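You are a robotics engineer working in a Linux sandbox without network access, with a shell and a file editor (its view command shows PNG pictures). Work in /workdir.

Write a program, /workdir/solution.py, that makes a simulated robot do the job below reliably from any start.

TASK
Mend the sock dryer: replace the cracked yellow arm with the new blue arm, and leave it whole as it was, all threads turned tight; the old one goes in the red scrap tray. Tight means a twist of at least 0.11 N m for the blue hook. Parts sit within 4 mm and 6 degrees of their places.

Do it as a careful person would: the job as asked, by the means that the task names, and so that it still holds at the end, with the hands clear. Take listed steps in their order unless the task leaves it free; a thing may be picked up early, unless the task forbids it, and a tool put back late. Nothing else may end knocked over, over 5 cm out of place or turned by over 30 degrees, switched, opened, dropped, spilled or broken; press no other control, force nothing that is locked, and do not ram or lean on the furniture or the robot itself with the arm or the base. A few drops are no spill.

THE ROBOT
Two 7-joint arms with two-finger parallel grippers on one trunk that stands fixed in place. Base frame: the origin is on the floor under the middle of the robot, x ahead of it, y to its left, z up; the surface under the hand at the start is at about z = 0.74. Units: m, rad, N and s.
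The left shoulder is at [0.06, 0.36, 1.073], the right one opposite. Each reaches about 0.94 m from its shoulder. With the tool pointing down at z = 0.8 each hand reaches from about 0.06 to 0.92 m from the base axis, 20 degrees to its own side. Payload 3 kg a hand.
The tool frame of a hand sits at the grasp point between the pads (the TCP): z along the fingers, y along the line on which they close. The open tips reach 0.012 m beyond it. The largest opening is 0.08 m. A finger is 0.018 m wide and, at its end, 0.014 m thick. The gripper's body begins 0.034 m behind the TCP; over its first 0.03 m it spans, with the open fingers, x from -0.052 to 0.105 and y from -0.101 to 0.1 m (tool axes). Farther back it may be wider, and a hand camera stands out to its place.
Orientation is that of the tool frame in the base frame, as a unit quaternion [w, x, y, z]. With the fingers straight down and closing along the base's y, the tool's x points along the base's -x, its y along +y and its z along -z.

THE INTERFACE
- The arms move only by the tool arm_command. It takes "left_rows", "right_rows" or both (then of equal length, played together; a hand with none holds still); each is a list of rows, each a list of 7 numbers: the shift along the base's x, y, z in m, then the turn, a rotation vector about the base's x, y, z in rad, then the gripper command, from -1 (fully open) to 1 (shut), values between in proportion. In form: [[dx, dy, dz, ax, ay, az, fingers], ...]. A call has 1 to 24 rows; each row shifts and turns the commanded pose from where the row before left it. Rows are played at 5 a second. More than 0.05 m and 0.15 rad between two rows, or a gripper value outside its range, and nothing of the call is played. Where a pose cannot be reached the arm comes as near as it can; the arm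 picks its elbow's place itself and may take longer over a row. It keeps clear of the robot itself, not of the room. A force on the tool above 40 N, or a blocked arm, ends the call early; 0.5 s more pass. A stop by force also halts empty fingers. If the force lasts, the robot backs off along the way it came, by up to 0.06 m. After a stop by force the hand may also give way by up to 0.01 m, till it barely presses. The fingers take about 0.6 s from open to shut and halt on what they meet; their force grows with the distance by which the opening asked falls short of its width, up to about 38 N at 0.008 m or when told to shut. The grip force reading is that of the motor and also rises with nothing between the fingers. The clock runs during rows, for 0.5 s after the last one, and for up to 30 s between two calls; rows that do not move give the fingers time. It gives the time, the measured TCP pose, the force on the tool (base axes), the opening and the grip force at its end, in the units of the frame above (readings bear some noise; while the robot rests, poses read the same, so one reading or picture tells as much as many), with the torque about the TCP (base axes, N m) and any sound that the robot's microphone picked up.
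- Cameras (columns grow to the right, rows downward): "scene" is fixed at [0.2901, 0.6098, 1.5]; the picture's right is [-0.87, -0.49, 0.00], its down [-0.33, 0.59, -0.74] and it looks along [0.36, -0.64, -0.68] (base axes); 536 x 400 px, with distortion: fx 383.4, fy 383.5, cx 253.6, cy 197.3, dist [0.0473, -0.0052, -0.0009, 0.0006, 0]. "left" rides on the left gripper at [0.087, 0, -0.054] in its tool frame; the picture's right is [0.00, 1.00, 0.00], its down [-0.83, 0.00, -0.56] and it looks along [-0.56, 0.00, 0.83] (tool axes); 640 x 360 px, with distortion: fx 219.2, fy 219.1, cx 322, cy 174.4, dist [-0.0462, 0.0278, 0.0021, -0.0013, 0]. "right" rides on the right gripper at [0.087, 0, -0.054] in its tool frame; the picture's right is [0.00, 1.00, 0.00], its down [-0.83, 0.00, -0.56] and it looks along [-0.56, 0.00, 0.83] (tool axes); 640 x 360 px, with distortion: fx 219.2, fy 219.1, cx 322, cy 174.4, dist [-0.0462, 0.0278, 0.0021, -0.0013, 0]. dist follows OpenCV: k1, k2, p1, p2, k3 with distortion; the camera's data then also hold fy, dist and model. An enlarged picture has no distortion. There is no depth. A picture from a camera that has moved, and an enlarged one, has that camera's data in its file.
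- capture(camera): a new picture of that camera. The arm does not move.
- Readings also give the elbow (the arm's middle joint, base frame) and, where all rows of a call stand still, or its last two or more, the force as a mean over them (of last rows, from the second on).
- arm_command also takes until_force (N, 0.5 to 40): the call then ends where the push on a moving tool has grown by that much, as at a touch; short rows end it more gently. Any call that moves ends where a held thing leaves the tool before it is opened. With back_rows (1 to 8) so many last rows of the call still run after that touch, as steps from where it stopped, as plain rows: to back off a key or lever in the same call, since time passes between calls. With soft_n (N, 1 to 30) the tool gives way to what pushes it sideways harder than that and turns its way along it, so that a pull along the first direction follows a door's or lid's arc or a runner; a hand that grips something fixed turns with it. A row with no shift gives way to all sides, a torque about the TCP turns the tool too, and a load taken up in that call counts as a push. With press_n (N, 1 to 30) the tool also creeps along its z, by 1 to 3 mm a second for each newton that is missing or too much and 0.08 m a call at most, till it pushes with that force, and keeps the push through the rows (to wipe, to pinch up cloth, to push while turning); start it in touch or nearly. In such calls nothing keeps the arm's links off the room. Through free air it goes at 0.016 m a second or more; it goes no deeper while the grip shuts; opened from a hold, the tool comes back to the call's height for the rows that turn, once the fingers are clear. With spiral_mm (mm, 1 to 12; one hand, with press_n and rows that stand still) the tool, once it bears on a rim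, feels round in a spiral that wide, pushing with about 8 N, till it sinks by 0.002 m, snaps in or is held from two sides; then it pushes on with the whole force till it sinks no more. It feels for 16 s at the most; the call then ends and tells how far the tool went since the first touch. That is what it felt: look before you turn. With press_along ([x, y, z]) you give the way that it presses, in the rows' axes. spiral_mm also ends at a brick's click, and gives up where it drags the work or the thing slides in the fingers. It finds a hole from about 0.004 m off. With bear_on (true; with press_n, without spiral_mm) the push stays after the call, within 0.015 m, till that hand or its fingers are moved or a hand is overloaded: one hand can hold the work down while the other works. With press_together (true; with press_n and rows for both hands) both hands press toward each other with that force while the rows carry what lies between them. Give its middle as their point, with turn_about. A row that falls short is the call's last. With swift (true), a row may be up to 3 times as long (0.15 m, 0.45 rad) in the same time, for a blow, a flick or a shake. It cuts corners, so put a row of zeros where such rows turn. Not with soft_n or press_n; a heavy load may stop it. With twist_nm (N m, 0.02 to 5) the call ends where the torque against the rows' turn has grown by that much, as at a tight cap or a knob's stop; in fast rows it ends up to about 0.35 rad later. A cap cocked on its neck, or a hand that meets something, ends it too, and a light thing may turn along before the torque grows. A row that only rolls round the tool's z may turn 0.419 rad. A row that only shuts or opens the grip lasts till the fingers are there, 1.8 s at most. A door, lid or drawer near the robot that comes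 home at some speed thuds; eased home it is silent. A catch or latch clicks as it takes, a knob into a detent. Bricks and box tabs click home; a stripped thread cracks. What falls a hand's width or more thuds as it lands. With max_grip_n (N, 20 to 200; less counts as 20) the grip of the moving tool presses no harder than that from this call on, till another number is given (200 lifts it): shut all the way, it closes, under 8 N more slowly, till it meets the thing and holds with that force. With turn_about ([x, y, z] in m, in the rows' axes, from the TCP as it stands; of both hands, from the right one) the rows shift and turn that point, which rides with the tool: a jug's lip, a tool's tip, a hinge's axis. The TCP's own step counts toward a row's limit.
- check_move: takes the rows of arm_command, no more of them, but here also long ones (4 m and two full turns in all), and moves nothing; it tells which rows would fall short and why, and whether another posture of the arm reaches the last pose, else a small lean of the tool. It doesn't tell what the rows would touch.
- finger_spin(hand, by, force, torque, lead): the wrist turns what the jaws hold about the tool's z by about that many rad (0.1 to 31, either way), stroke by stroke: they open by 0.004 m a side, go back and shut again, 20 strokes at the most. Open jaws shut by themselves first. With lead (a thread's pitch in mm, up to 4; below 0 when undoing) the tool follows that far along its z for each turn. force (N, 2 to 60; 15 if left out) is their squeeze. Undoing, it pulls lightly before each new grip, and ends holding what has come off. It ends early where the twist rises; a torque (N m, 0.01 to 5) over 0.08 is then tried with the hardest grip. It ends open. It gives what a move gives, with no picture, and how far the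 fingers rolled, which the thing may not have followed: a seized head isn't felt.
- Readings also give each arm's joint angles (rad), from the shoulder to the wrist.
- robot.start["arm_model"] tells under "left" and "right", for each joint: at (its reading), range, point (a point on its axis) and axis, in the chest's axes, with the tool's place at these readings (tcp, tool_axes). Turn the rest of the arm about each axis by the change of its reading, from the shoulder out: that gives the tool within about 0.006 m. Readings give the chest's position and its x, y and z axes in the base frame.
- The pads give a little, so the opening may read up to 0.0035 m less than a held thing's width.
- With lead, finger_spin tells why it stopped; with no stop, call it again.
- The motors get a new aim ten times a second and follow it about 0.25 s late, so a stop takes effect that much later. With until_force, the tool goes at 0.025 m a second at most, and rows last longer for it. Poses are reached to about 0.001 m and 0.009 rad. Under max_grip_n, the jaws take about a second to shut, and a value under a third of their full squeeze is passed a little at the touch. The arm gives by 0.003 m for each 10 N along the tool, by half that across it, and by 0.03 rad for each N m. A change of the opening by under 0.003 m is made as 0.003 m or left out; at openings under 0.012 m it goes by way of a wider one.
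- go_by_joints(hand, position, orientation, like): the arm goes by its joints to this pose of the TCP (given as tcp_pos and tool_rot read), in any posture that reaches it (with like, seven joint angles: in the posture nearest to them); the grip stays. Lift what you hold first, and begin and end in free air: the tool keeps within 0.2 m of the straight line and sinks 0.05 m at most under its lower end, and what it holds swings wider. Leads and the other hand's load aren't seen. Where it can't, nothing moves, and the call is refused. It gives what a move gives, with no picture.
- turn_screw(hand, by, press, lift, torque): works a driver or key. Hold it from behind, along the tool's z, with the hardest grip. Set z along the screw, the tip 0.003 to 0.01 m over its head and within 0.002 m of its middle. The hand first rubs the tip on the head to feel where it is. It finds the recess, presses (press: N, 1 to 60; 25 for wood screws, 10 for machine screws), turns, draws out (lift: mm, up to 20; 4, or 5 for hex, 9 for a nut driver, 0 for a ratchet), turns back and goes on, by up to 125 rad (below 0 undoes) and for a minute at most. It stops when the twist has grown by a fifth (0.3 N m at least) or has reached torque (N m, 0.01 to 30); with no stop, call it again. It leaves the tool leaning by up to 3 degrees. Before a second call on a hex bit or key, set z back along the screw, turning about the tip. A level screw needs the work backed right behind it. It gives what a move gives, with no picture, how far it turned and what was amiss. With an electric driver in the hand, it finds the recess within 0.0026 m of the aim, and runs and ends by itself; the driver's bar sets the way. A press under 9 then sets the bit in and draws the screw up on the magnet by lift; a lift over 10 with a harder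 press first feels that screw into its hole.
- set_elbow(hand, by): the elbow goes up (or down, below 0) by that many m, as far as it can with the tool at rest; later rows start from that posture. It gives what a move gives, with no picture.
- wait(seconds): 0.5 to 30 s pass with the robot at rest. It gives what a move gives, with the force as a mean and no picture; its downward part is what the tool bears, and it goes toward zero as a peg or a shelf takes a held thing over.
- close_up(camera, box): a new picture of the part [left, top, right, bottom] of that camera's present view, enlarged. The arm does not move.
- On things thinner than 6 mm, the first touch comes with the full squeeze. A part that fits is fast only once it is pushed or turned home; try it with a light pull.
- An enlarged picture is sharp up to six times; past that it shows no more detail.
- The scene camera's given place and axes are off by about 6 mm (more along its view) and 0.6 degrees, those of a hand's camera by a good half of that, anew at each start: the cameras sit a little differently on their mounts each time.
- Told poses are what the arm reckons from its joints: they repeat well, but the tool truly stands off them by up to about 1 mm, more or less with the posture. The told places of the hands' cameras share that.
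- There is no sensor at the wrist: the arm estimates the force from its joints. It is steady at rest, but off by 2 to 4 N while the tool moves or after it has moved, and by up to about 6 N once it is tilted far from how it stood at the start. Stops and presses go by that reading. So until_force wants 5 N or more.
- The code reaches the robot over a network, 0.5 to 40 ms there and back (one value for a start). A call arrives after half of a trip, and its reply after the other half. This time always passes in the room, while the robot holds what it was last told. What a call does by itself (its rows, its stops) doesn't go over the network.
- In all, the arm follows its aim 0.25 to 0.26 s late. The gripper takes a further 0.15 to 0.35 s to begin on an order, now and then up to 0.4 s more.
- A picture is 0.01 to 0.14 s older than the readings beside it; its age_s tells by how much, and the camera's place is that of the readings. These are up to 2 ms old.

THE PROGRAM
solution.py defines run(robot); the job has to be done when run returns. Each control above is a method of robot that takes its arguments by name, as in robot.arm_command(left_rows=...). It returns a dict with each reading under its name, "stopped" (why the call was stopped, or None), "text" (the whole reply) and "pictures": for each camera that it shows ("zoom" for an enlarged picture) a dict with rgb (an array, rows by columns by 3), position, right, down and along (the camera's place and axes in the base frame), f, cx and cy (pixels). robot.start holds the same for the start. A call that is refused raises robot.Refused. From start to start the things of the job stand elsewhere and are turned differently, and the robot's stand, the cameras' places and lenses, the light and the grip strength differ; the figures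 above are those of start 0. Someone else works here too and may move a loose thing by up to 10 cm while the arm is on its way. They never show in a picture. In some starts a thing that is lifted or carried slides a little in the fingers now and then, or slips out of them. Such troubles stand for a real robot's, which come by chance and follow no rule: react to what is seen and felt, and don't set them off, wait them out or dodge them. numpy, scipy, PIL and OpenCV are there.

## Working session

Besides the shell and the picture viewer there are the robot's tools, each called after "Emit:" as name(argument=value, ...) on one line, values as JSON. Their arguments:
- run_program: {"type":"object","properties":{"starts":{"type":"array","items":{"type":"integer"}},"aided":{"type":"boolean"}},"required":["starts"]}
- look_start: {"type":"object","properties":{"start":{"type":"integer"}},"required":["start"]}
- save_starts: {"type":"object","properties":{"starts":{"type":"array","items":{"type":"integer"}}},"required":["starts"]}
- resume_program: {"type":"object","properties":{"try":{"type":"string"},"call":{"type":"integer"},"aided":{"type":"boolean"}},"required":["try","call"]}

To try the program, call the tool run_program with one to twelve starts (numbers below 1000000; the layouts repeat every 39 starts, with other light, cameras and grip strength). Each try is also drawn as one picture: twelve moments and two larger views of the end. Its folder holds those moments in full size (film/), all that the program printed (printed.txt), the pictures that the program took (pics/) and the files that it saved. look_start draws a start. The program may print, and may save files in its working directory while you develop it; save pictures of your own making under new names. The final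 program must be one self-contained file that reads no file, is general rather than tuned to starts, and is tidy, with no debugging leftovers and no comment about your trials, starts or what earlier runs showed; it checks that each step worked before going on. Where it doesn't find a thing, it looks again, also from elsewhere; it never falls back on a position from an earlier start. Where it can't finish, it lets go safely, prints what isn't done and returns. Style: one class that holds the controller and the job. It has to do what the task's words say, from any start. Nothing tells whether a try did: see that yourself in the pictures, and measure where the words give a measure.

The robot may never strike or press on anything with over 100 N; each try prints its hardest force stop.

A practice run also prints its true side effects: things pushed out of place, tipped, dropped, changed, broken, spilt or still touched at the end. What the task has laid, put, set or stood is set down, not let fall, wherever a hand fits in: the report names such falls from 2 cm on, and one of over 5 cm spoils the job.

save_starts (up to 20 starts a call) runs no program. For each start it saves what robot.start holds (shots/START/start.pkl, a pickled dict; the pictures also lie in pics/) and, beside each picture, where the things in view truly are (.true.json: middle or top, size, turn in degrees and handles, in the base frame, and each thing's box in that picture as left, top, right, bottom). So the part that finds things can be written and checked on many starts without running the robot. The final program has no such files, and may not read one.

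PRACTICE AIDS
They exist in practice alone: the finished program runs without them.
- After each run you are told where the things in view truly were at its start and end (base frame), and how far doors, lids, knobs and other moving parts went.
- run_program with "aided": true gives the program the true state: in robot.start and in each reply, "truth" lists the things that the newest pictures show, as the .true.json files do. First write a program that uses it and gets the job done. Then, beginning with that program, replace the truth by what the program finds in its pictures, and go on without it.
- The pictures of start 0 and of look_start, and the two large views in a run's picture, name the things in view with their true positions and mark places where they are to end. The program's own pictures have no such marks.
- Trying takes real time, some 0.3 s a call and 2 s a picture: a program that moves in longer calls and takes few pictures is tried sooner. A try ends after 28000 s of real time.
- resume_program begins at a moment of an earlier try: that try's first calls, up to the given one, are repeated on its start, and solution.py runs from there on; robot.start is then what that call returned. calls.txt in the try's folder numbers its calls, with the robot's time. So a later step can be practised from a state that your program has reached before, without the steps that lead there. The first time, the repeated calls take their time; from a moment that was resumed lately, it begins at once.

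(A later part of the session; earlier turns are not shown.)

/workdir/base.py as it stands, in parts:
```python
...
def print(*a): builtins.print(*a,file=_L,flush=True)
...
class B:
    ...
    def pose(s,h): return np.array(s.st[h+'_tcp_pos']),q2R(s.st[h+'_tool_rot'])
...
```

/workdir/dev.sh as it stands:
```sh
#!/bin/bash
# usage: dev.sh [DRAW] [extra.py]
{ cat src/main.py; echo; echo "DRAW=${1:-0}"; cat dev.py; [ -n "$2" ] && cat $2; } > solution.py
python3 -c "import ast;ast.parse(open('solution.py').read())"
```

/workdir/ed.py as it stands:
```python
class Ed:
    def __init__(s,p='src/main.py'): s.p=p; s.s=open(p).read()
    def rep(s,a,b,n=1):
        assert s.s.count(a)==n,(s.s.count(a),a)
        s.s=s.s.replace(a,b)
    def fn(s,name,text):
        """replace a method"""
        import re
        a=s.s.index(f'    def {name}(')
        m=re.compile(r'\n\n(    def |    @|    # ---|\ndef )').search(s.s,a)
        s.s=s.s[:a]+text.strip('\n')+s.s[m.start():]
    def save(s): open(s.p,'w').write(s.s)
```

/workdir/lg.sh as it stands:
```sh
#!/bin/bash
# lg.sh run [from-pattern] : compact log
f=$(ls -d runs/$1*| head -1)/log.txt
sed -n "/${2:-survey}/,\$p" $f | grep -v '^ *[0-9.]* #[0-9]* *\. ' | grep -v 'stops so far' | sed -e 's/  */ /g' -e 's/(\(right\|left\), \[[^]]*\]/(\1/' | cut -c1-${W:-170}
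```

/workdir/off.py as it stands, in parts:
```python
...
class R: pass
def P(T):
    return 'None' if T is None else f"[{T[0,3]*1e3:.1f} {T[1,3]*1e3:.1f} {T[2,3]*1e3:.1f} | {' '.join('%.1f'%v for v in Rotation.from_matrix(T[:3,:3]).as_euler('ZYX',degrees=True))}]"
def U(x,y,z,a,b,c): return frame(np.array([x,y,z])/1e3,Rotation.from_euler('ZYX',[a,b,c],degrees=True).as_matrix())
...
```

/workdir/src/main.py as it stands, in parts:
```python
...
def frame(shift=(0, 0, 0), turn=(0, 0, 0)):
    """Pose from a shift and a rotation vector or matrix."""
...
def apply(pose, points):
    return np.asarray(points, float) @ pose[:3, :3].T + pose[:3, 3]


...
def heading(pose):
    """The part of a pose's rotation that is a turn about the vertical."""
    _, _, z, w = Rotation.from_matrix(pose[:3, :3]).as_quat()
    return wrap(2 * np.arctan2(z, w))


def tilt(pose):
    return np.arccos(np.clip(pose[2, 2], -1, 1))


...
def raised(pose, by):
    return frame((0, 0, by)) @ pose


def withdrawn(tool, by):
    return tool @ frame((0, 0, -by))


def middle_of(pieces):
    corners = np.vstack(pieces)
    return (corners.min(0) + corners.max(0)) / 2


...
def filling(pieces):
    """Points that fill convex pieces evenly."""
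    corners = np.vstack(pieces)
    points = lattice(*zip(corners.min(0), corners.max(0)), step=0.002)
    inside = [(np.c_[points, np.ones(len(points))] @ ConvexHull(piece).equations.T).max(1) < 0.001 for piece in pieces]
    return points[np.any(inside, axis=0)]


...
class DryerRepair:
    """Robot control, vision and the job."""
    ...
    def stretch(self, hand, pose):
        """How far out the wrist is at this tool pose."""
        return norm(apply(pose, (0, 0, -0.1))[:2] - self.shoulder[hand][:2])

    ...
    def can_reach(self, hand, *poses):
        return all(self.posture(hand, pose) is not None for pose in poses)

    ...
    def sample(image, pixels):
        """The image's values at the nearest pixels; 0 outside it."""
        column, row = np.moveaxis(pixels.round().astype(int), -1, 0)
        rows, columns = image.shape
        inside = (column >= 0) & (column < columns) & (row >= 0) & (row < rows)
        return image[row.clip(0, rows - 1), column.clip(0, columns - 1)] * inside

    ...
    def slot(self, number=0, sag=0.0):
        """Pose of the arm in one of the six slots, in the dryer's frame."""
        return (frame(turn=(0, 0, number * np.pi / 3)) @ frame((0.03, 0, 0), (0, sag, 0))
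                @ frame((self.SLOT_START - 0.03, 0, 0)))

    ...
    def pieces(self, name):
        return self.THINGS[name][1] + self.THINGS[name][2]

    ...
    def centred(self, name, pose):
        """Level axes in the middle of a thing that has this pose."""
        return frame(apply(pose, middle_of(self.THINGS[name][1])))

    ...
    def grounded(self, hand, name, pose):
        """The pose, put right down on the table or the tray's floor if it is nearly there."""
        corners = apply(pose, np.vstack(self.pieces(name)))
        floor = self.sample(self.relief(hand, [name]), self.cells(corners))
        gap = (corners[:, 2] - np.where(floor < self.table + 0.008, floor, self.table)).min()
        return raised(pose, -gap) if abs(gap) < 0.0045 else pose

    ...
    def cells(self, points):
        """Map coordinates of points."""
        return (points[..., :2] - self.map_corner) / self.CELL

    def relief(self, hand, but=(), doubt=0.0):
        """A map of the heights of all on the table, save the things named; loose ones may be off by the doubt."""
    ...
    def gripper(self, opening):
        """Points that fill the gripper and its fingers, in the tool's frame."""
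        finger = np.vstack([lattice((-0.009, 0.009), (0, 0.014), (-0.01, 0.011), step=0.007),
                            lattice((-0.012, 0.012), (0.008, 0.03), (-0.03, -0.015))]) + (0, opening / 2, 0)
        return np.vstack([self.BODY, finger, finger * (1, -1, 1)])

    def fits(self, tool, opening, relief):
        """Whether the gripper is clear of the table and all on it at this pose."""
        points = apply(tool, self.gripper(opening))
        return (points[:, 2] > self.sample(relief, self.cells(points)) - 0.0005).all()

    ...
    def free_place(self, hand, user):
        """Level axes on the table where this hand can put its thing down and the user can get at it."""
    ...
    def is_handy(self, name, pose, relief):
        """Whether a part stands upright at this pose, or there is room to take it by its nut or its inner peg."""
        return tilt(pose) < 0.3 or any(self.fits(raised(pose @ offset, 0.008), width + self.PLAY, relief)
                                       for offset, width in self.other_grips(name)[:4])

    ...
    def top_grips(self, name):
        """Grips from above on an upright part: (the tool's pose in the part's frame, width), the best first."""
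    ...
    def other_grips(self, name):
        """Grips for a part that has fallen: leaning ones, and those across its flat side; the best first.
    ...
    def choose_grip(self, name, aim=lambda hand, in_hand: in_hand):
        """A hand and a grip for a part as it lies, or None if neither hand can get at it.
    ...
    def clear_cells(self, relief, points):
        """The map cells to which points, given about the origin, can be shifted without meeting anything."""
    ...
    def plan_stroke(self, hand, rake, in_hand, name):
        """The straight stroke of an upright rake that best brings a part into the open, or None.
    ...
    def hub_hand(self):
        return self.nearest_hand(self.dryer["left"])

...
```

View /workdir/runs/047_start35/film.png

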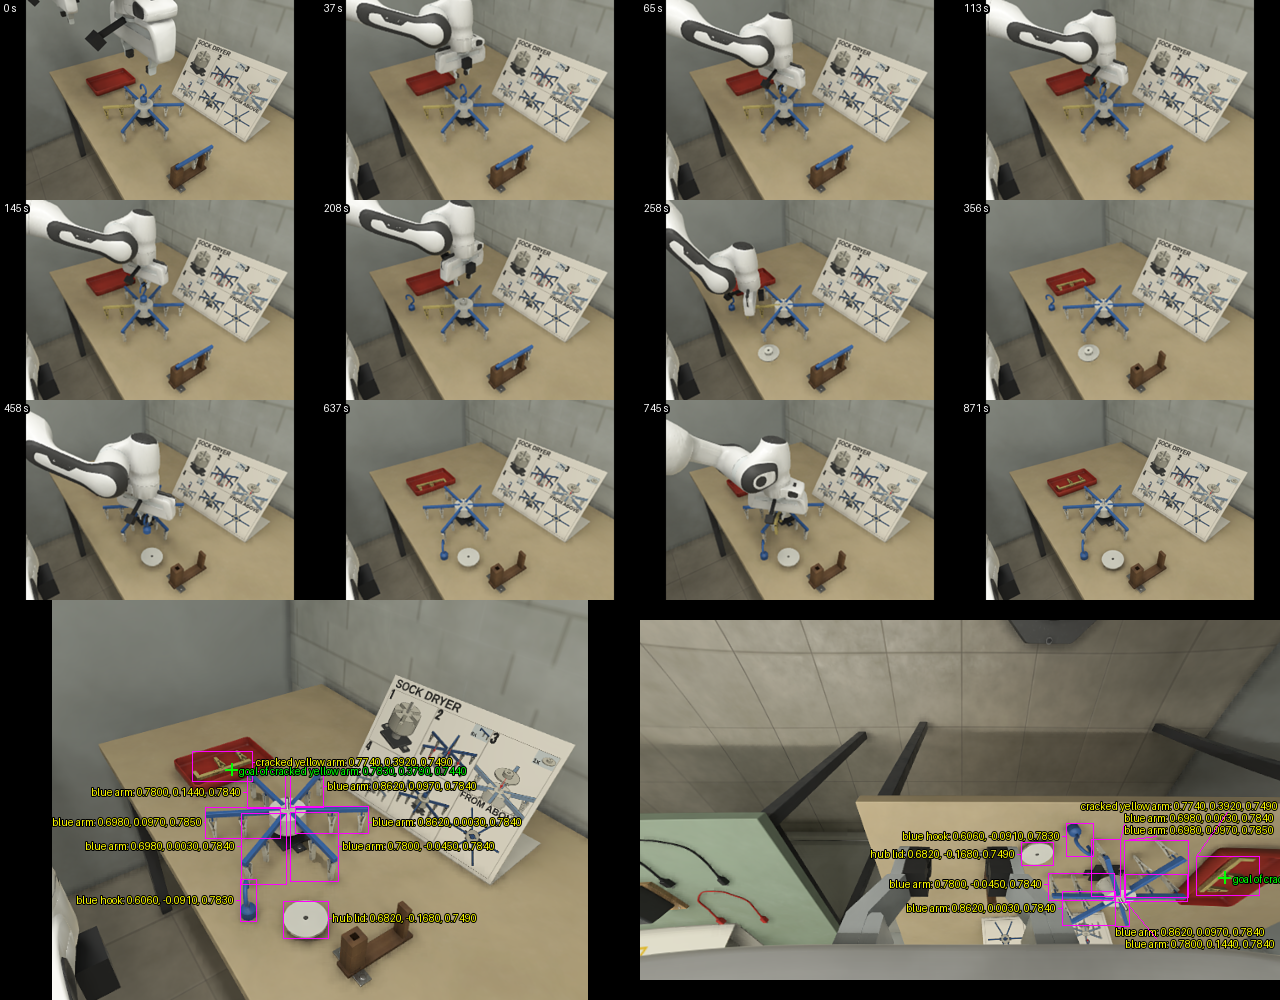

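```bash
cd /workdir && cat > /tmp/s.py <<'EOF'
from off import *
import time
def load(run,n):
    st=pickle.load(open(f'runs/{run}/state_{n}.pkl','rb'))
    r=R(); r.start=st.pop('_start'); j=DryerRepair(r); st.pop('_step'); j.__dict__.update(st); return j
def show(j,name,hand,extra=None):
    rel=j.relief(hand); im=np.zeros(rel.shape+(3,),np.uint8)
    im[j.bare>0]=(90,120,140); im[rel>j.table+.002]=(255,120,0)
    for n,p in j.pose.items():
        c=j.cells(apply(p,filling(j.pieces(n)))).round().astype(int); im[c[:,1],c[:,0]]=(0,0,255) if n==name else (0,255,0)
    if extra is not None: im[extra&(im.sum(2)!=255)]=(im[extra&(im.sum(2)!=255)]*.5+(0,120,0)).astype(np.uint8)
    im=im[60:260,90:230].transpose(1,0,2)[::-1,::-1]
    return cv2.resize(im,None,fx=3,fy=3,interpolation=cv2.INTER_NEAREST)
if __name__=='__main__':
    ims=[]
    j=load('047_start20',238); j.pose['lid']=U(741.8,-146.7,756.9,-.6,.2,179.7); ims.append(show(j,'lid','right'))
    print({k:P(v) for k,v in j.pose.items()},j.table)
    j=load('047_start32',330); j.pose['hook']=U(657.6,-147.5,756.7,-9.7,.1,99.6); ims.append(show(j,'hook','right'))
    print({k:P(v) for k,v in j.pose.items()},j.table)
    rel=j.relief('left',['old arm'])
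    for off,w in j.other_grips('old arm')[:60]:
        t=j.pose['old arm']@off
        if tilt(t@j.DOWN)<.9:
            pts=apply(t,j.gripper(w+j.PLAY)); d=pts[:,2]-j.sample(rel,j.cells(pts)); print(P(t@j.DOWN),round(d.min()*1e3,1),j.can_reach('left',t))
    j=load('047_start35',230); j.pose['lid']=U(686,-157.3,757.4,-47.8,1,180); ims.append(show(j,'lid','right'))
    print({k:P(v) for k,v in j.pose.items()},j.table)
    cv2.imwrite('m.png',np.vstack([np.hstack(ims[:2]),np.hstack([ims[2],ims[2]*0])]))
EOF
./py /tmp/s.py
```

```text
{'tray': '[675.0 291.1 740.1 | 0.0 0.0 0.6]', 'hook': '[526.6 -272.8 739.4 | 57.9 0.0 0.1]', 'old arm': '[755.7 286.2 750.5 | 175.9 0.1 90.0]', 'new arm': '[666.3 -44.3 820.7 | 150.1 1.4 0.0]', 'lid': '[741.8 -146.7 756.9 | -0.6 0.2 179.7]'} 0.7393426225831498
{'tray': '[675.5 290.1 742.5 | -0.0 -1.4 -0.1]', 'old arm': '[755.3 254.0 745.0 | 179.0 -0.0 -89.8]', 'new arm': '[665.9 -42.3 821.2 | 150.0 1.4 0.0]', 'lid': '[679.8 -50.3 820.8 | 149.9 0.0 0.0]', 'hook': '[657.6 -147.5 756.7 | -9.7 0.1 99.6]'} 0.739833179979793
[676.8 310.3 744.9 | 89.0 0.2 0.0] -15.2 True
[676.8 310.3 744.9 | -91.0 -0.2 -0.0] -15.2 True
[612.3 311.5 744.9 | 89.0 0.2 0.0] -15.2 True
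[612.3 311.5 744.9 | -91.0 -0.2 -0.0] -15.2 True
[749.8 281.1 744.9 | 89.0 0.2 0.0] -39.4 True
[749.8 281.1 744.9 | -91.0 -0.2 -0.0] -39.4 True
[710.4 260.8 745.1 | 179.0 -0.0 0.2] -39.1 True
[710.4 260.8 745.1 | -1.0 0.0 -0.2] -39.1 True
[645.4 261.9 745.1 | 179.0 -0.0 0.2] -15.1 True
[645.4 261.9 745.1 | -1.0 0.0 -0.2] -15.1 True
[676.8 310.4 748.9 | 89.0 0.2 0.0] -11.2 True
[676.8 310.4 748.9 | -91.0 -0.2 -0.0] -11.2 True
[612.3 311.5 748.9 | 89.0 0.2 0.0] -11.2 True
[612.3 311.5 748.9 | -91.0 -0.2 -0.0] -11.2 True
[749.8 281.1 748.9 | 89.0 0.2 0.0] -35.4 True
[749.8 281.1 748.9 | -91.0 -0.2 -0.0] -35.4 True
[710.4 260.8 749.1 | 179.0 -0.0 0.2] -35.1 True
[710.4 260.8 749.1 | -1.0 0.0 -0.2] -35.1 True
[645.5 261.9 749.1 | 179.0 -0.0 0.2] -11.1 True
[645.5 261.9 749.1 | -1.0 0.0 -0.2] -11.1 True
[676.8 310.4 751.9 | 89.0 0.2 0.0] -8.2 True
[676.8 310.4 751.9 | -91.0 -0.2 -0.0] -8.2 True
[612.3 311.5 751.9 | 89.0 0.2 0.0] -8.2 True
[612.3 311.5 751.9 | -91.0 -0.2 -0.0] -8.2 True
[749.8 281.1 751.9 | 89.0 0.2 0.0] -32.4 True
[749.8 281.1 751.9 | -91.0 -0.2 -0.0] -32.4 True
[710.4 260.8 752.1 | 179.0 -0.0 0.2] -32.1 True
[710.4 260.8 752.1 | -1.0 0.0 -0.2] -32.1 True
[645.5 261.9 752.1 | 179.0 -0.0 0.2] -8.1 True
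[645.5 261.9 752.1 | -1.0 0.0 -0.2] -8.1 True
{'tray': '[774.5 390.5 740.3 | -180.0 -0.0 -0.7]', 'hook': '[610.9 240.1 739.5 | 119.6 -0.2 0.1]', 'old arm': '[853.3 381.8 751.3 | 174.1 0.2 90.0]', 'new arm': '[766.0 57.5 820.8 | 150.1 1.4 0.0]', 'lid': '[686.0 -157.3 757.4 | -47.8 1.0 180.0]'} 0.7394720339724077
```

View /workdir/m.png

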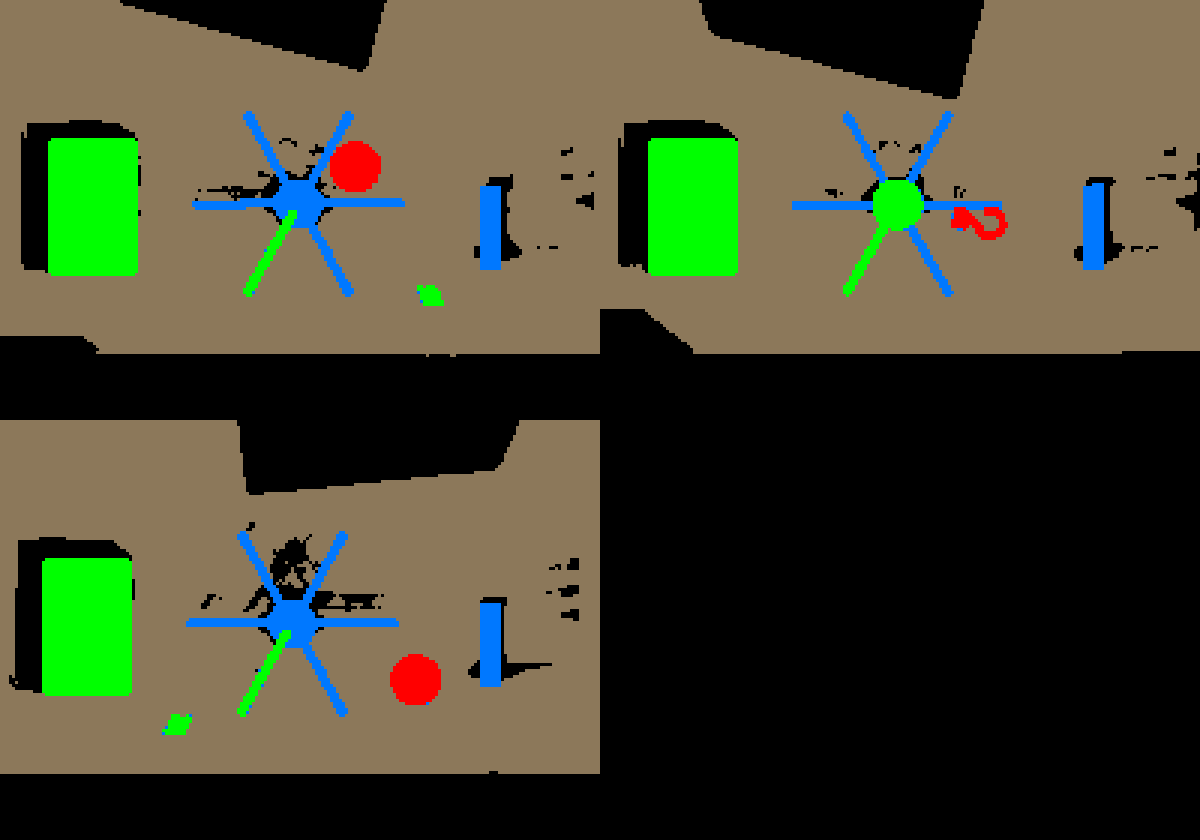

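```bash
cd /workdir && cat > /tmp/e.py <<'EOF'
from ed import Ed
e=Ed()
e.rep('''        """The pose, put right down on the table or the tray's floor if it is nearly there."""
''','''        """The pose, put right down on the table or the tray's floor if it is nearly there."""
        if name == "tray":
            return frame((*pose[:2, 3], self.table), (0, 0, heading(pose)))
''')
e.rep('''            chords = [frame(turn=(0, 0, turn)) @ frame((-0.019, 0, 0.001), (0, 0.6, 0))
                      for turn in np.arange(24) * np.pi / 12]
            return [(withdrawn(tool @ frame(turn=(0, lean, 0)), 0.003), width) for lean in (-0.3, 0.3, -0.6, 0.6)
                    for tool, width in self.top_grips(name)] + [(tool, 0.077) for tool in chords]
''','''            chords = [(frame(turn=(0, 0, turn)) @ frame((-0.019, 0, 0.001), (0, lean, 0)), 0.077)
                      for lean in (0.6, 0) for turn in np.arange(32) * np.pi / 16]
            return chords + [(withdrawn(tool @ frame(turn=(0, lean, 0)), 0.003), width)
                             for lean in (-0.3, 0.3, -0.6, 0.6) for tool, width in self.top_grips(name)]
''')
e.fn('is_handy','''    def is_handy(self, hand, name, pose, relief):
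        """Whether a part stands upright at this pose, or the hand has room for a grip that can right it."""
        grips = self.other_grips(name)[:32 if name == "lid" else 4]
        return tilt(pose) < 0.3 or any(
            self.fits(raised(pose @ offset, 0.008), width + self.PLAY, relief) and self.can_reach(hand, pose @ offset)
            for offset, width in grips)
''')
e.rep("self.is_handy(name, axes @ last, relief)","self.is_handy(user, name, axes @ last, relief)")
e.rep('''        An upright arm is tipped onto its side, and a lid that is upside down is turned over on its rim.
        """
''','''        An upright arm is tipped onto its side; a lid that is upside down and held aslant is turned over on its rim.
        """
        if name == "lid" and in_hand[2, 2] > 0.95:
            return (frame((0, 0, self.LID_HEIGHT), (np.pi, 0, 0)),) * 2
''')
e.rep('''        """The straight stroke of an upright rake that best brings a part into the open, or None.
''','''        """The straight stroke of a rake that best brings a part into the open, or None.
''')
e.rep('''        tip, radius = self.RAKES[rake]
        yaws = np.arange(24) * np.pi / 12
        stances = [frame((0, 0, level), (0, 0, yaw)) @ frame(-np.array(tip)) for yaw in yaws]
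''','''        tip, radius, leans = self.RAKES[rake]
        stances = [frame((0, 0, level + radius * abs(lean)), (0, 0, yaw)) @ frame(turn=(0, lean, 0)) @ inv(frame(tip))
                   for lean in leans for yaw in np.arange(24) * np.pi / 12]
''')
e.rep(".reshape(len(yaws), -1)",".reshape(len(stances), -1)")
e.rep('''    # Parts that can serve as a rake: (lowest point, its radius)
    RAKES = {"hook": ((0, 0, 0), 0.015), "old arm": ((0.144, 0, -0.069), 0.005)}
''','''    # Parts that can serve as a rake: (lowest point, its radius, angles by which the part may lean)
    RAKES = {"hook": ((0, 0, 0), 0.015, (0, -0.35, 0.35)), "old arm": ((0.144, 0, -0.069), 0.005, (0,))}
''')
e.save()
EOF
./py /tmp/e.py; cat > /tmp/mc.py <<'EOF'
import sys; sys.path.insert(0,'/tmp')
from s import *
from multiprocessing import Pool
STATES=[('047_start20',238),('047_start35',230),('047_start12',None),('047_start31',None),('045_start6',None),('047_start30',None)]
def base(k):
    run,n=STATES[k%len(STATES)]
    ns=sorted(int(p.split('_')[-1][:-4]) for p in glob.glob(f'runs/{run}/state_*.pkl'))
    j=load(run,n or ns[-1]); return run,j
def trial(a):
    kind,seed=a; name,roll={'up':('lid',0),'flip':('lid',np.pi),'hook':('hook',1.74),'new':('new arm',np.pi/2),'old':('old arm',np.pi/2)}[kind]
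    run,j=base(seed); rng=np.random.default_rng(seed); hub=j.dryer['right'][:3,3]
    j.pose['tray']=j.grounded('left','tray',j.pose['tray']); j.held={}; j.lost=set()
    t=j.pose['tray'][:3,3]
    j.pose['old arm']=frame(t+(.073,-.005,.009),(0,0,np.pi))@frame(turn=(np.pi/2,0,0))
    j.pose['hook']=frame(hub+(-.155,-.215,-.081)); j.pose['lid']=frame(hub+(-.157,.18,-.081))
    j.pose['new arm']=j.dryer['right']@j.slot(0,j.ARM_SAG) if name!='old arm' else j.rack
    if name=='hook': j.pose['lid']=j.dryer['right']
    corners=np.vstack(j.pieces(name)); rel=j.relief('right',[name])
    rel[norm(j.map_corner+j.CELL*np.dstack(np.mgrid[:j.CELLS,:j.CELLS][::-1])-hub[:2],axis=2)<.18]=j.table
    for _ in range(2000):
        T=frame(turn=(0,0,rng.uniform(0,6.3)))@frame(turn=(roll*(1 if name=='lid' else rng.choice([1,-1])),0,0))
        c=apply(T,corners); r=rng.uniform(.07,.26); an=np.radians(rng.uniform(90,320))
        T=frame(np.r_[hub[:2]+r*np.array([np.cos(an),np.sin(an)])-middle_of([c])[:2],j.table-c[:,2].min()])@T
        pts=apply(T,filling(j.pieces(name))); hi=pts[pts[:,2]>j.table+.0085,:2]
        pegs=np.array([apply(j.dryer['right']@j.slot(k),p.mean(0))[:2] for k in range(name.endswith('arm'),6) for p in j.PEGS[1::2]])
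        if norm(hi[:,None]-pegs,axis=2).min()>.006 and norm(pts[:,:2]-hub[:2],axis=1).min()>.042 and j.sample(rel,j.cells(pts)).max()<j.table+.002 and pts[:,0].min()>hub[0]-.3: break
    j.pose[name]=T
    s=f'{kind} {seed} {run[4:]} r {r:.3f} an {np.degrees(an):.0f}: '
    t0=time.process_time()
    if j.choose_grip(name): return s+'grip'
    hands=sorted(j.SIDE,key=lambda h:j.stretch(h,T)); n=0
    for rnd in range(3):
        T=j.pose[name]
        rake,hand=next(((rk,h) for rk in j.RAKES if rk!=name and norm((j.pose[rk]-j.dryer['left'])[:2,3])>.1 and j.choose_grip(rk) for h in hands if j.plan_stroke(h,rk,inv(j.top_grips(rk)[0][0]),name)),(None,None))
        if not rake: return s+' NO PLAN'
        s+=f'{rake} {hand} '; keep=j.pose.pop(rake)
        for k in range(6):
            st=j.plan_stroke(hand,rake,inv(j.top_grips(rake)[0][0]),name)
            if st is None: break
            j.pose[name]=st[2]; s+=f'[{norm((st[1]-st[0])[:3,3])*1e3:.0f}{"L" if tilt(st[0])>.1 else ""}->{norm(j.centred(name,st[2])[:2,3]-hub[:2])*1e3:.0f}]'
            if j.choose_grip(name): return s+f' ok {time.process_time()-t0:.0f}s'
        j.pose[rake]=keep
    return s+' FAIL'
if __name__=='__main__':
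    cv2.setNumThreads(1)
    n=int(sys.argv[2])
    with Pool(4) as p:
        for kind in sys.argv[1].split(','):
            out=p.map(trial,[(kind,k) for k in range(n)],1)
            print(kind,'grip',sum(o.endswith('grip') for o in out),'raked',sum(' ok ' in o for o in out),'of',n,'max t',max([int(o.split()[-1][:-1]) for o in out if ' ok ' in o]+[0]))
            for o in out:
                if 'NO PLAN' in o or 'FAIL' in o: print('   ',o,flush=True)
EOF
nproc; time ./py /tmp/mc.py flip,up 48
```

```text
2
flip grip 30 raked 16 of 48 max t 20
    flip 13 start35 r 0.233 an 277: hook right [102->224] NO PLAN
    flip 17 start30 r 0.111 an 179:  NO PLAN
up grip 20 raked 24 of 48 max t 44
    up 2 start12 r 0.127 an 277:  NO PLAN
    up 4 start6 r 0.167 an 315: hook right [111L->251] NO PLAN
    up 10 start6 r 0.109 an 281:  NO PLAN
    up 40 start6 r 0.202 an 307: hook right [48L->239] NO PLAN
real	7m31.517s
user	14m22.116s
sys	0m3.344s
```

```bash
cd /workdir && grep -n "is_handy\|RAKES" src/main.py && (timeout 560 ./py /tmp/mc.py hook,new,old 18)
```

```text
151:    RAKES = {"hook": ((0, 0, 0), 0.015, (0, -0.35, 0.35)), "old arm": ((0.144, 0, -0.069), 0.005, (0,))}
1072:                           and (not choosy or self.is_handy(user, name, axes @ last, relief))]
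1080:    def is_handy(self, hand, name, pose, relief):
1515:        tip, radius, leans = self.RAKES[rake]
1579:        for rake in self.RAKES:
hook grip 10 raked 6 of 18 max t 12
    hook 1 start35 r 0.097 an 308:  NO PLAN
    hook 4 start6 r 0.173 an 298:  NO PLAN
new grip 13 raked 3 of 18 max t 21
    new 10 start6 r 0.096 an 248:  NO PLAN
    new 16 start6 r 0.074 an 291:  NO PLAN
old grip 12 raked 3 of 18 max t 21
    old 4 start6 r 0.173 an 298: hook right [78L->239] NO PLAN
    old 10 start6 r 0.096 an 248:  NO PLAN
    old 16 start6 r 0.074 an 291:  NO PLAN
```

```bash
cd /workdir && cat > /tmp/e.py <<'EOF'
from ed import Ed
e=Ed()
e.rep('''            score = (np.minimum(room, size + 0.06) + 0.5 * np.minimum(gap, size + 0.07)
                     - 0.3 * way - np.maximum(stretches.max(0) - self.REACH + 0.08, 0))
''','''            score = (np.minimum(room, size + 0.06) + 0.5 * np.minimum(gap, size + 0.07) - 0.3 * way
                     - np.maximum(stretches.max(0) - self.REACH + 0.08, 0) - 0.3 * np.maximum(beyond + 0.1, 0))
''')
e.rep('''        way = norm(places - hub[:2], axis=2)
''','''        way, beyond = norm(places - hub[:2], axis=2), places[..., 0] - hub[0]
''')
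e.save()
EOF
./py /tmp/e.py; cat res.sh; cat > /tmp/p.py <<'EOF'
import sys; sys.path.insert(0,'/tmp')
from s import *
for run in ('047_start20','047_start35','047_start12','047_start31','045_start6','045_start2','045_start7'):
    j=load(run,26); hub=j.dryer['right'][:3,3]; hand=j.hub_hand(); out=[]
    for name in ('hook','lid'):
        g=j.top_grips(name)[0]; j.pose.pop(name); j.held={hand:(name,inv(g[0]))}; j.width[hand]=g[1]
        p=j.free_place(hand,hand); j.pose[name]=p; out.append(((p[:2,3]-hub[:2])*1e3).round())
    print(run,hub[:2].round(2),hand,*out)
EOF
./py /tmp/p.py; ./res.sh 0 047_start20 238
```

```text
#!/bin/bash
# res.sh DRAW run call [extra.py] : resume build from runs/RUN/state_CALL.pkl
python - "$2" "$3" > /tmp/res_extra.py <<'PY'
import sys,pickle,base64,zlib,numpy as np
s=pickle.load(open(f'runs/{sys.argv[1]}/state_{sys.argv[2]}.pkl','rb'))
for p in s['_start']['pictures'].values(): p['rgb']=np.full_like(p['rgb'],100)
print('import base64,zlib\n_S=pickle.loads(zlib.decompress(base64.b64decode(%r)))'%base64.b64encode(zlib.compress(pickle.dumps(s))))
print('''
def run(robot):
    now = robot.start; spy = _Spy(robot); spy.start = _S.pop('_start'); _N[0] = %s
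    j = _J[0] = DryerRepair(spy); j._first = _S.pop('_step'); j.__dict__.update(_S); j.now = now
    DryerRepair.survey = DryerRepair.calibrate = lambda *a: None
    try: j.run()
    except Exception as e:
        L(traceback.format_exc()); print('CRASH', repr(e))
'''%sys.argv[2])
PY
[ -n "$4" ] && cat $4 >> /tmp/res_extra.py
./dev.sh $1 /tmp/res_extra.py
047_start20 [ 0.68 -0.05] right [-153. -220.] [-153.  175.]
047_start35 [0.78 0.05] left [-168.  190.] [-153. -175.]
047_start12 [ 0.73 -0.15] right [-161. -213.] [-151.  177.]
047_start31 [0.68 0.05] left [-167. -208.] [-157.  182.]
045_start6 [ 0.78 -0.1 ] right [-160. -214.] [-155.  176.]
045_start2 [ 0.73 -0.1 ] right [-156. -217.] [-156.  178.]
045_start7 [0.68 0.05] left [-162. -212.] [-147.  173.]
```

Emit:
resume_program(try="047_start20", call=238, aided=true)

```text
start 20: the program ran to its end; ended at 407 s after 9 calls; force stops 0; side effects: none; picture: runs/048_start20/film.png
truly, at the start (base frame, m): blue arm middle [0.68, -0.145, 0.785], turned -90.0 degrees; blue arm middle [0.762, -0.097, 0.785], turned -30.0 degrees; blue arm middle [0.762, -0.003, 0.785], turned 30.0 degrees; blue arm middle [0.68, 0.045, 0.785], turned 90.0 degrees; blue arm middle [0.673, -0.38, 0.797], turned 0.0 degrees; blue arm middle [0.598, -0.097, 0.785], turned -150.0 degrees; hub lid middle [0.68, -0.05, 0.83], turned -90.0 degrees; blue hook middle [0.68, -0.05, 0.882], turned -90.0 degrees; cracked yellow arm middle [0.598, -0.003, 0.785], turned 150.0 degrees; scrap tray top [0.68, 0.29, 0.744], turned -90.0 degrees; red scrap tray middle [0.68, 0.29, 0.755], turned -90.0 degrees
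truly, at the end (base frame, m): blue arm middle [0.68, -0.144, 0.784], turned -90.0 degrees; blue arm middle [0.762, -0.097, 0.784], turned -30.0 degrees; blue arm middle [0.762, -0.003, 0.784], turned 30.0 degrees; blue arm middle [0.68, 0.044, 0.784], turned 90.0 degrees; blue arm middle [0.598, -0.002, 0.785], turned 150.0 degrees; blue arm middle [0.598, -0.097, 0.784], turned -150.0 degrees; hub lid middle [0.742, -0.144, 0.749], turned 11.0 degrees; blue hook middle [0.528, -0.272, 0.783], turned -122.0 degrees; cracked yellow arm middle [0.675, 0.257, 0.749], turned 176.0 degrees; scrap tray top [0.68, 0.29, 0.744], turned -90.0 degrees
Giving up: neither hand can get at the lid. Not done: put the lid back, screw the hook tight.
```

```bash
cd /workdir && cat > /tmp/t.py <<'EOF'
import sys; sys.path.insert(0,'/tmp')
from s import *
j=load('047_start20',238); j.pose['lid']=U(741.8,-146.7,756.9,-.6,.2,179.7); hand='right'; rake='hook'; name='lid'
hub=j.dryer[hand][:3,3]; ims=[]
rel=j.relief(hand,[rake]),j.relief(hand,[rake,name]); level=j.table+.004
for gi in (0,1):
  ih=inv(j.top_grips(rake)[gi][0])
  body=np.vstack([filling(j.pieces(rake)),apply(inv(ih),j.gripper(.01))])
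  for lean in (0,-.2,.2,-.35,.35,-.5,.5):
    st=[frame((0,0,level+.015*abs(lean)),(0,0,y))@frame(turn=(0,lean,0)) for y in np.arange(24)*np.pi/12]
    lands=np.array([j.clear_cells(rel[0],apply(s,body)) for s in st])
    reach=np.array([j.can_reach(hand,frame((.7418,-.1467,0))@s@inv(ih)) for s in st])
    pl=j.map_corner+j.CELL*np.dstack(np.mgrid[:j.CELLS,:j.CELLS][::-1])-hub[:2]
    r=norm(pl,axis=2); an=np.degrees(np.arctan2(pl[...,1],pl[...,0]))
    m=(r<.11)&(an>-90)&(an<-30)
    print(gi,lean,[(k*15,bool(reach[k]),int(r[m&lands[k]].min()*1e3)) for k in range(24) if (m&lands[k]).any()])
    m2=np.array([j.clear_cells(rel[1],apply(s,body)) for s in st])
    print('     without lid',[(k*15,int(r[m&m2[k]].min()*1e3)) for k in range(24) if (m&m2[k]).any() and r[m&m2[k]].min()<.075])
EOF
./py /tmp/t.py
```

```text
0 0 []
     without lid [(60, 70), (75, 70), (90, 68), (105, 63), (120, 66), (135, 66), (150, 66), (255, 72), (270, 72), (300, 70), (330, 66), (345, 70)]
0 -0.2 []
     without lid [(60, 72), (75, 62), (90, 59), (105, 57), (120, 57), (135, 57), (150, 61), (165, 65)]
0 0.2 []
     without lid [(0, 61), (15, 65), (225, 62), (240, 62), (255, 59), (270, 59), (285, 59), (300, 63), (315, 63), (330, 57), (345, 57)]
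0 -0.35 []
     without lid [(75, 69), (90, 59), (105, 57), (120, 57), (135, 57), (150, 57), (165, 70)]
0 0.35 []
     without lid [(0, 65), (225, 72), (240, 69), (255, 62), (270, 59), (285, 59), (300, 57), (315, 57), (330, 57), (345, 61)]
0 -0.5 []
     without lid [(105, 57), (120, 57), (135, 57), (150, 70)]
0 0.5 []
     without lid [(240, 72), (255, 65), (270, 59), (285, 57), (300, 57), (315, 57), (330, 61), (345, 65)]
1 0 []
     without lid [(60, 70), (75, 70), (90, 68), (105, 63), (120, 66), (135, 66), (150, 66), (255, 72), (270, 72), (300, 70), (330, 66), (345, 70)]
1 -0.2 []
     without lid [(60, 72), (75, 62), (90, 59), (105, 57), (120, 57), (135, 57), (150, 61), (165, 65)]
1 0.2 []
     without lid [(0, 61), (15, 65), (225, 62), (240, 62), (255, 59), (270, 59), (285, 59), (300, 63), (315, 63), (330, 57), (345, 57)]
1 -0.35 []
     without lid [(75, 69), (90, 59), (105, 57), (120, 57), (135, 57), (150, 57), (165, 70)]
1 0.35 []
     without lid [(0, 65), (225, 72), (240, 69), (255, 62), (270, 59), (285, 59), (300, 57), (315, 57), (330, 57), (345, 61)]
1 -0.5 []
     without lid [(105, 59), (120, 57), (135, 57)]
1 0.5 []
     without lid [(270, 59), (285, 57), (300, 57), (315, 57), (330, 61)]
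```

```bash
cd /workdir && cat > /tmp/e.py <<'EOF'
from ed import Ed
e=Ed()
e.rep('''        reliefs = self.relief(hand, [rake]), self.relief(hand, [rake, name])
''','''        reliefs = [self.relief(hand, [rake]), self.relief(hand, [rake, name])]
        if name == "lid" and tilt(pose) > 2:    # upside down, it gives way to a rake that grazes its rim
            reliefs[0] = np.maximum(cv2.erode(reliefs[0], np.ones((3, 3))), reliefs[1])
''')
e.rep('''        self.tight = True

''','''        self.tight = True
        self.rakings = 0

''')
e.rep('''        hub = self.dryer[self.hub_hand()]
        hands = sorted(self.SIDE, key=lambda hand: self.stretch(hand, self.pose[name]))
''','''        self.rakings += 1
        if self.rakings > 5:
            raise LookupError(f"the {name} could not be raked out")
        hub = self.dryer[self.hub_hand()]
        hands = sorted(self.SIDE, key=lambda hand: self.stretch(hand, self.pose[name]))
''')
e.save()
EOF
./py /tmp/e.py; cat > /tmp/t.py <<'EOF'
import sys; sys.path.insert(0,'/tmp')
from s import *
j=load('047_start20',238); j.pose['lid']=U(741.8,-146.7,756.9,-.6,.2,179.7)
for h in j.SIDE:
    st=j.plan_stroke(h,'hook',inv(j.top_grips('hook')[0][0]),'lid'); print(h,st and [P(p) for p in st])
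EOF
./py /tmp/t.py; ./res.sh 0 047_start20 238
```

```text
left None
right ['[712.4 -107.3 743.3 | 105.0 0.0 0.0]', '[795.2 -190.1 743.3 | 105.0 0.0 0.0]', '[797.9 -244.9 756.9 | -37.0 0.2 179.7]']
```

Emit:
resume_program(try="047_start20", call=238, aided=true)

```text
start 20: the program ran to its end; ended at 409 s after 9 calls; force stops 0; side effects: none; picture: runs/049_start20/film.png
truly, at the start (base frame, m): blue arm middle [0.68, -0.145, 0.785], turned -90.0 degrees; blue arm middle [0.762, -0.097, 0.785], turned -30.0 degrees; blue arm middle [0.762, -0.003, 0.785], turned 30.0 degrees; blue arm middle [0.68, 0.045, 0.785], turned 90.0 degrees; blue arm middle [0.673, -0.38, 0.797], turned 0.0 degrees; blue arm middle [0.598, -0.097, 0.785], turned -150.0 degrees; hub lid middle [0.68, -0.05, 0.83], turned -90.0 degrees; blue hook middle [0.68, -0.05, 0.882], turned -90.0 degrees; cracked yellow arm middle [0.598, -0.003, 0.785], turned 150.0 degrees; scrap tray top [0.68, 0.29, 0.744], turned -90.0 degrees; red scrap tray middle [0.68, 0.29, 0.755], turned -90.0 degrees
truly, at the end (base frame, m): blue arm middle [0.68, -0.144, 0.784], turned -90.0 degrees; blue arm middle [0.762, -0.097, 0.784], turned -30.0 degrees; blue arm middle [0.762, -0.003, 0.784], turned 30.0 degrees; blue arm middle [0.68, 0.044, 0.784], turned 90.0 degrees; blue arm middle [0.598, -0.002, 0.785], turned 150.0 degrees; blue arm middle [0.598, -0.097, 0.784], turned -150.0 degrees; hub lid middle [0.742, -0.144, 0.749], turned 11.0 degrees; blue hook middle [0.528, -0.272, 0.783], turned -122.0 degrees; cracked yellow arm middle [0.675, 0.257, 0.749], turned 176.0 degrees; scrap tray top [0.68, 0.29, 0.744], turned -90.0 degrees
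Giving up: neither hand can get at the lid. Not done: put the lid back, screw the hook tight.
```

```bash
cd /workdir && W=170 ./lg.sh 049_start20 "plan_stroke|feel|TRUTH hub|choose_grip|! |turn_over|free_place|draw_rake" | head -50
```

```text
(no output)
```

```bash
cd /workdir && cat lg.sh; cut -c1-170 runs/049_start20/log.txt | grep -v "TRUTH blue" | head -30; grep -c "grazes" solution.py runs/049_start20/solution.py
```

```text
#!/bin/bash
# lg.sh run [from-pattern] : compact log
f=$(ls -d runs/$1*| head -1)/log.txt
sed -n "/${2:-survey}/,\$p" $f | grep -v '^ *[0-9.]* #[0-9]* *\. ' | grep -v 'stops so far' | sed -e 's/  */ /g' -e 's/(\(right\|left\), \[[^]]*\]/(\1/' | cut -c1-${W:-170}
 367.6 #238  > locate(right, lid)
 367.6 #238    > hunt(right, lid, [ 0.7019 -0.106   0.8874])
 374.0 #242         TRUTH hub lid [0.742, -0.144, 0.749] 11.0 180
 374.0 #242         TRUTH cracked yellow arm [0.675, 0.257, 0.749] 176.0 90
 374.0 #242         TRUTH red scrap tray [0.68, 0.29, 0.755] -90.0 0
 376.4 #244         TRUTH leaflet [1.047, 0.015, 0.873] -106.0 0
 378.7 #246      < recognise() = ([741.8 -146.5 756.9 | -6.4 0.1 179.7], 0.9372) 
 378.7 #246    < hunt = ([741.8 -146.5 756.9 | -6.4 0.1 179.7], 0.9372) 
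 378.7 #246  < is_fitted() = False 
 378.7 #246  > fit_lid(lid)
 378.7 #246    > fetch(lid, f, right)
 378.7 #246      < choose_grip() = None 
 378.7 #246      > rake_out(lid)
 378.7 #246        < choose_grip() = (right, ([-11.0 0.0 75.0 | 180.0 0.0 180.0], 0.0080)) 
 378.7 #246        < plan_stroke() = None 
 378.7 #246        < plan_stroke() = None 
 378.7 #246        < choose_grip() = (left, ([144.0 7.0 -55.0 | 90.0 -90.0 0.0], 0.0120)) 
 378.7 #246        < plan_stroke() = None 
 378.7 #246        < plan_stroke() = None 
 378.7 #246      ! rake_out LookupError('neither hand can get at the lid')
 378.7 #246    ! fetch LookupError('neither hand can get at the lid')
 378.7 #246  ! fit_lid LookupError('neither hand can get at the lid')
 378.7 #246  > withdraw()
solution.py:1
runs/049_start20/solution.py:1
```

```bash
cd /workdir && cat > /tmp/e.py <<'EOF'
from ed import Ed
e=Ed()
e.rep('''        if name == "lid" and tilt(pose) > 2:    # upside down, it gives way to a rake that grazes its rim
            reliefs[0] = np.maximum(cv2.erode(reliefs[0], np.ones((3, 3))), reliefs[1])
''','''        if graze:
            reliefs[0] = np.maximum(cv2.erode(reliefs[0], np.ones((3, 3)), iterations=2), reliefs[1])
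''')
e.rep('''    def plan_stroke(self, hand, rake, in_hand, name):''','''    def plan_stroke(self, hand, rake, in_hand, name, graze=False):''')
e.rep('''        Returns the rake's poses at its two ends and the pose at which the part is expected.
''','''        Returns the rake's poses at its two ends and the pose at which the part is expected. If there is no
        other way, the rake may graze the rim of a lid that lies upside down, which then rocks and gives way.
''')
e.rep('''@ frame((*-middle, 0)) @ pose
        return None
''','''@ frame((*-middle, 0)) @ pose
        if name == "lid" and tilt(pose) > 2 and not graze:
            return self.plan_stroke(hand, rake, in_hand, name, True)
        return None
''')
e.rep("        if short < 0.006:\n","        if short < 0.009:\n")
e.save()
EOF
./py /tmp/e.py; cat > /tmp/t.py <<'EOF'
import sys; sys.path.insert(0,'/tmp')
from s import *
j=load('047_start20',238)
for p in ((741.8,-146.5),(740,-143),(736,-141)):
    j.pose['lid']=U(*p,756.9,-6.4,.1,179.7)
    st=j.plan_stroke('right','hook',inv(j.top_grips('hook')[0][0]),'lid'); print(st and [P(q) for q in st], st and norm(st[0][:2,3]*1e3-p))
EOF
./py /tmp/t.py; ./res.sh 0 047_start20 238
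```

```text
['[712.4 -107.3 743.3 | 105.0 0.0 0.0]', '[810.0 -204.9 743.3 | 105.0 0.0 0.0]', '[787.1 -255.0 756.9 | -44.3 0.1 179.7]'] 48.94544409558973
['[712.4 -107.3 743.3 | 105.0 0.0 0.0]', '[797.3 -192.2 743.3 | 105.0 0.0 0.0]', '[793.0 -246.2 756.9 | -41.9 0.1 179.7]'] 45.070016330738625
['[707.4 -102.3 748.6 | 105.0 -20.1 0.0]', '[798.7 -193.5 748.6 | 105.0 -20.1 0.0]', '[781.5 -246.2 756.9 | -45.5 0.1 179.7]'] 48.06677262147738
```

Emit:
resume_program(try="047_start20", call=238, aided=true)

```text
start 20: the program ran to its end; ended at 805 s after 244 calls; force stops 0; side effects: none; picture: runs/050_start20/film.png
truly, at the start (base frame, m): blue arm middle [0.68, -0.145, 0.785], turned -90.0 degrees; blue arm middle [0.762, -0.097, 0.785], turned -30.0 degrees; blue arm middle [0.762, -0.003, 0.785], turned 30.0 degrees; blue arm middle [0.68, 0.045, 0.785], turned 90.0 degrees; blue arm middle [0.673, -0.38, 0.797], turned 0.0 degrees; blue arm middle [0.598, -0.097, 0.785], turned -150.0 degrees; hub lid middle [0.68, -0.05, 0.83], turned -90.0 degrees; blue hook middle [0.68, -0.05, 0.882], turned -90.0 degrees; cracked yellow arm middle [0.598, -0.003, 0.785], turned 150.0 degrees; scrap tray top [0.68, 0.29, 0.744], turned -90.0 degrees; red scrap tray middle [0.68, 0.29, 0.755], turned -90.0 degrees
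truly, at the end (base frame, m): blue arm middle [0.68, -0.145, 0.785], turned -90.0 degrees; blue arm middle [0.762, -0.097, 0.785], turned -30.0 degrees; blue arm middle [0.762, -0.003, 0.785], turned 30.0 degrees; blue arm middle [0.68, 0.045, 0.785], turned 90.0 degrees; blue arm middle [0.598, -0.002, 0.785], turned 150.0 degrees; blue arm middle [0.598, -0.097, 0.785], turned -150.0 degrees; hub lid middle [0.68, -0.05, 0.83], turned 45.0 degrees; blue hook middle [0.68, -0.05, 0.882], turned -95.0 degrees; cracked yellow arm middle [0.675, 0.257, 0.749], turned 176.0 degrees; scrap tray top [0.68, 0.29, 0.744], turned -90.0 degrees
The dryer is mended and the old arm is in the tray.
```

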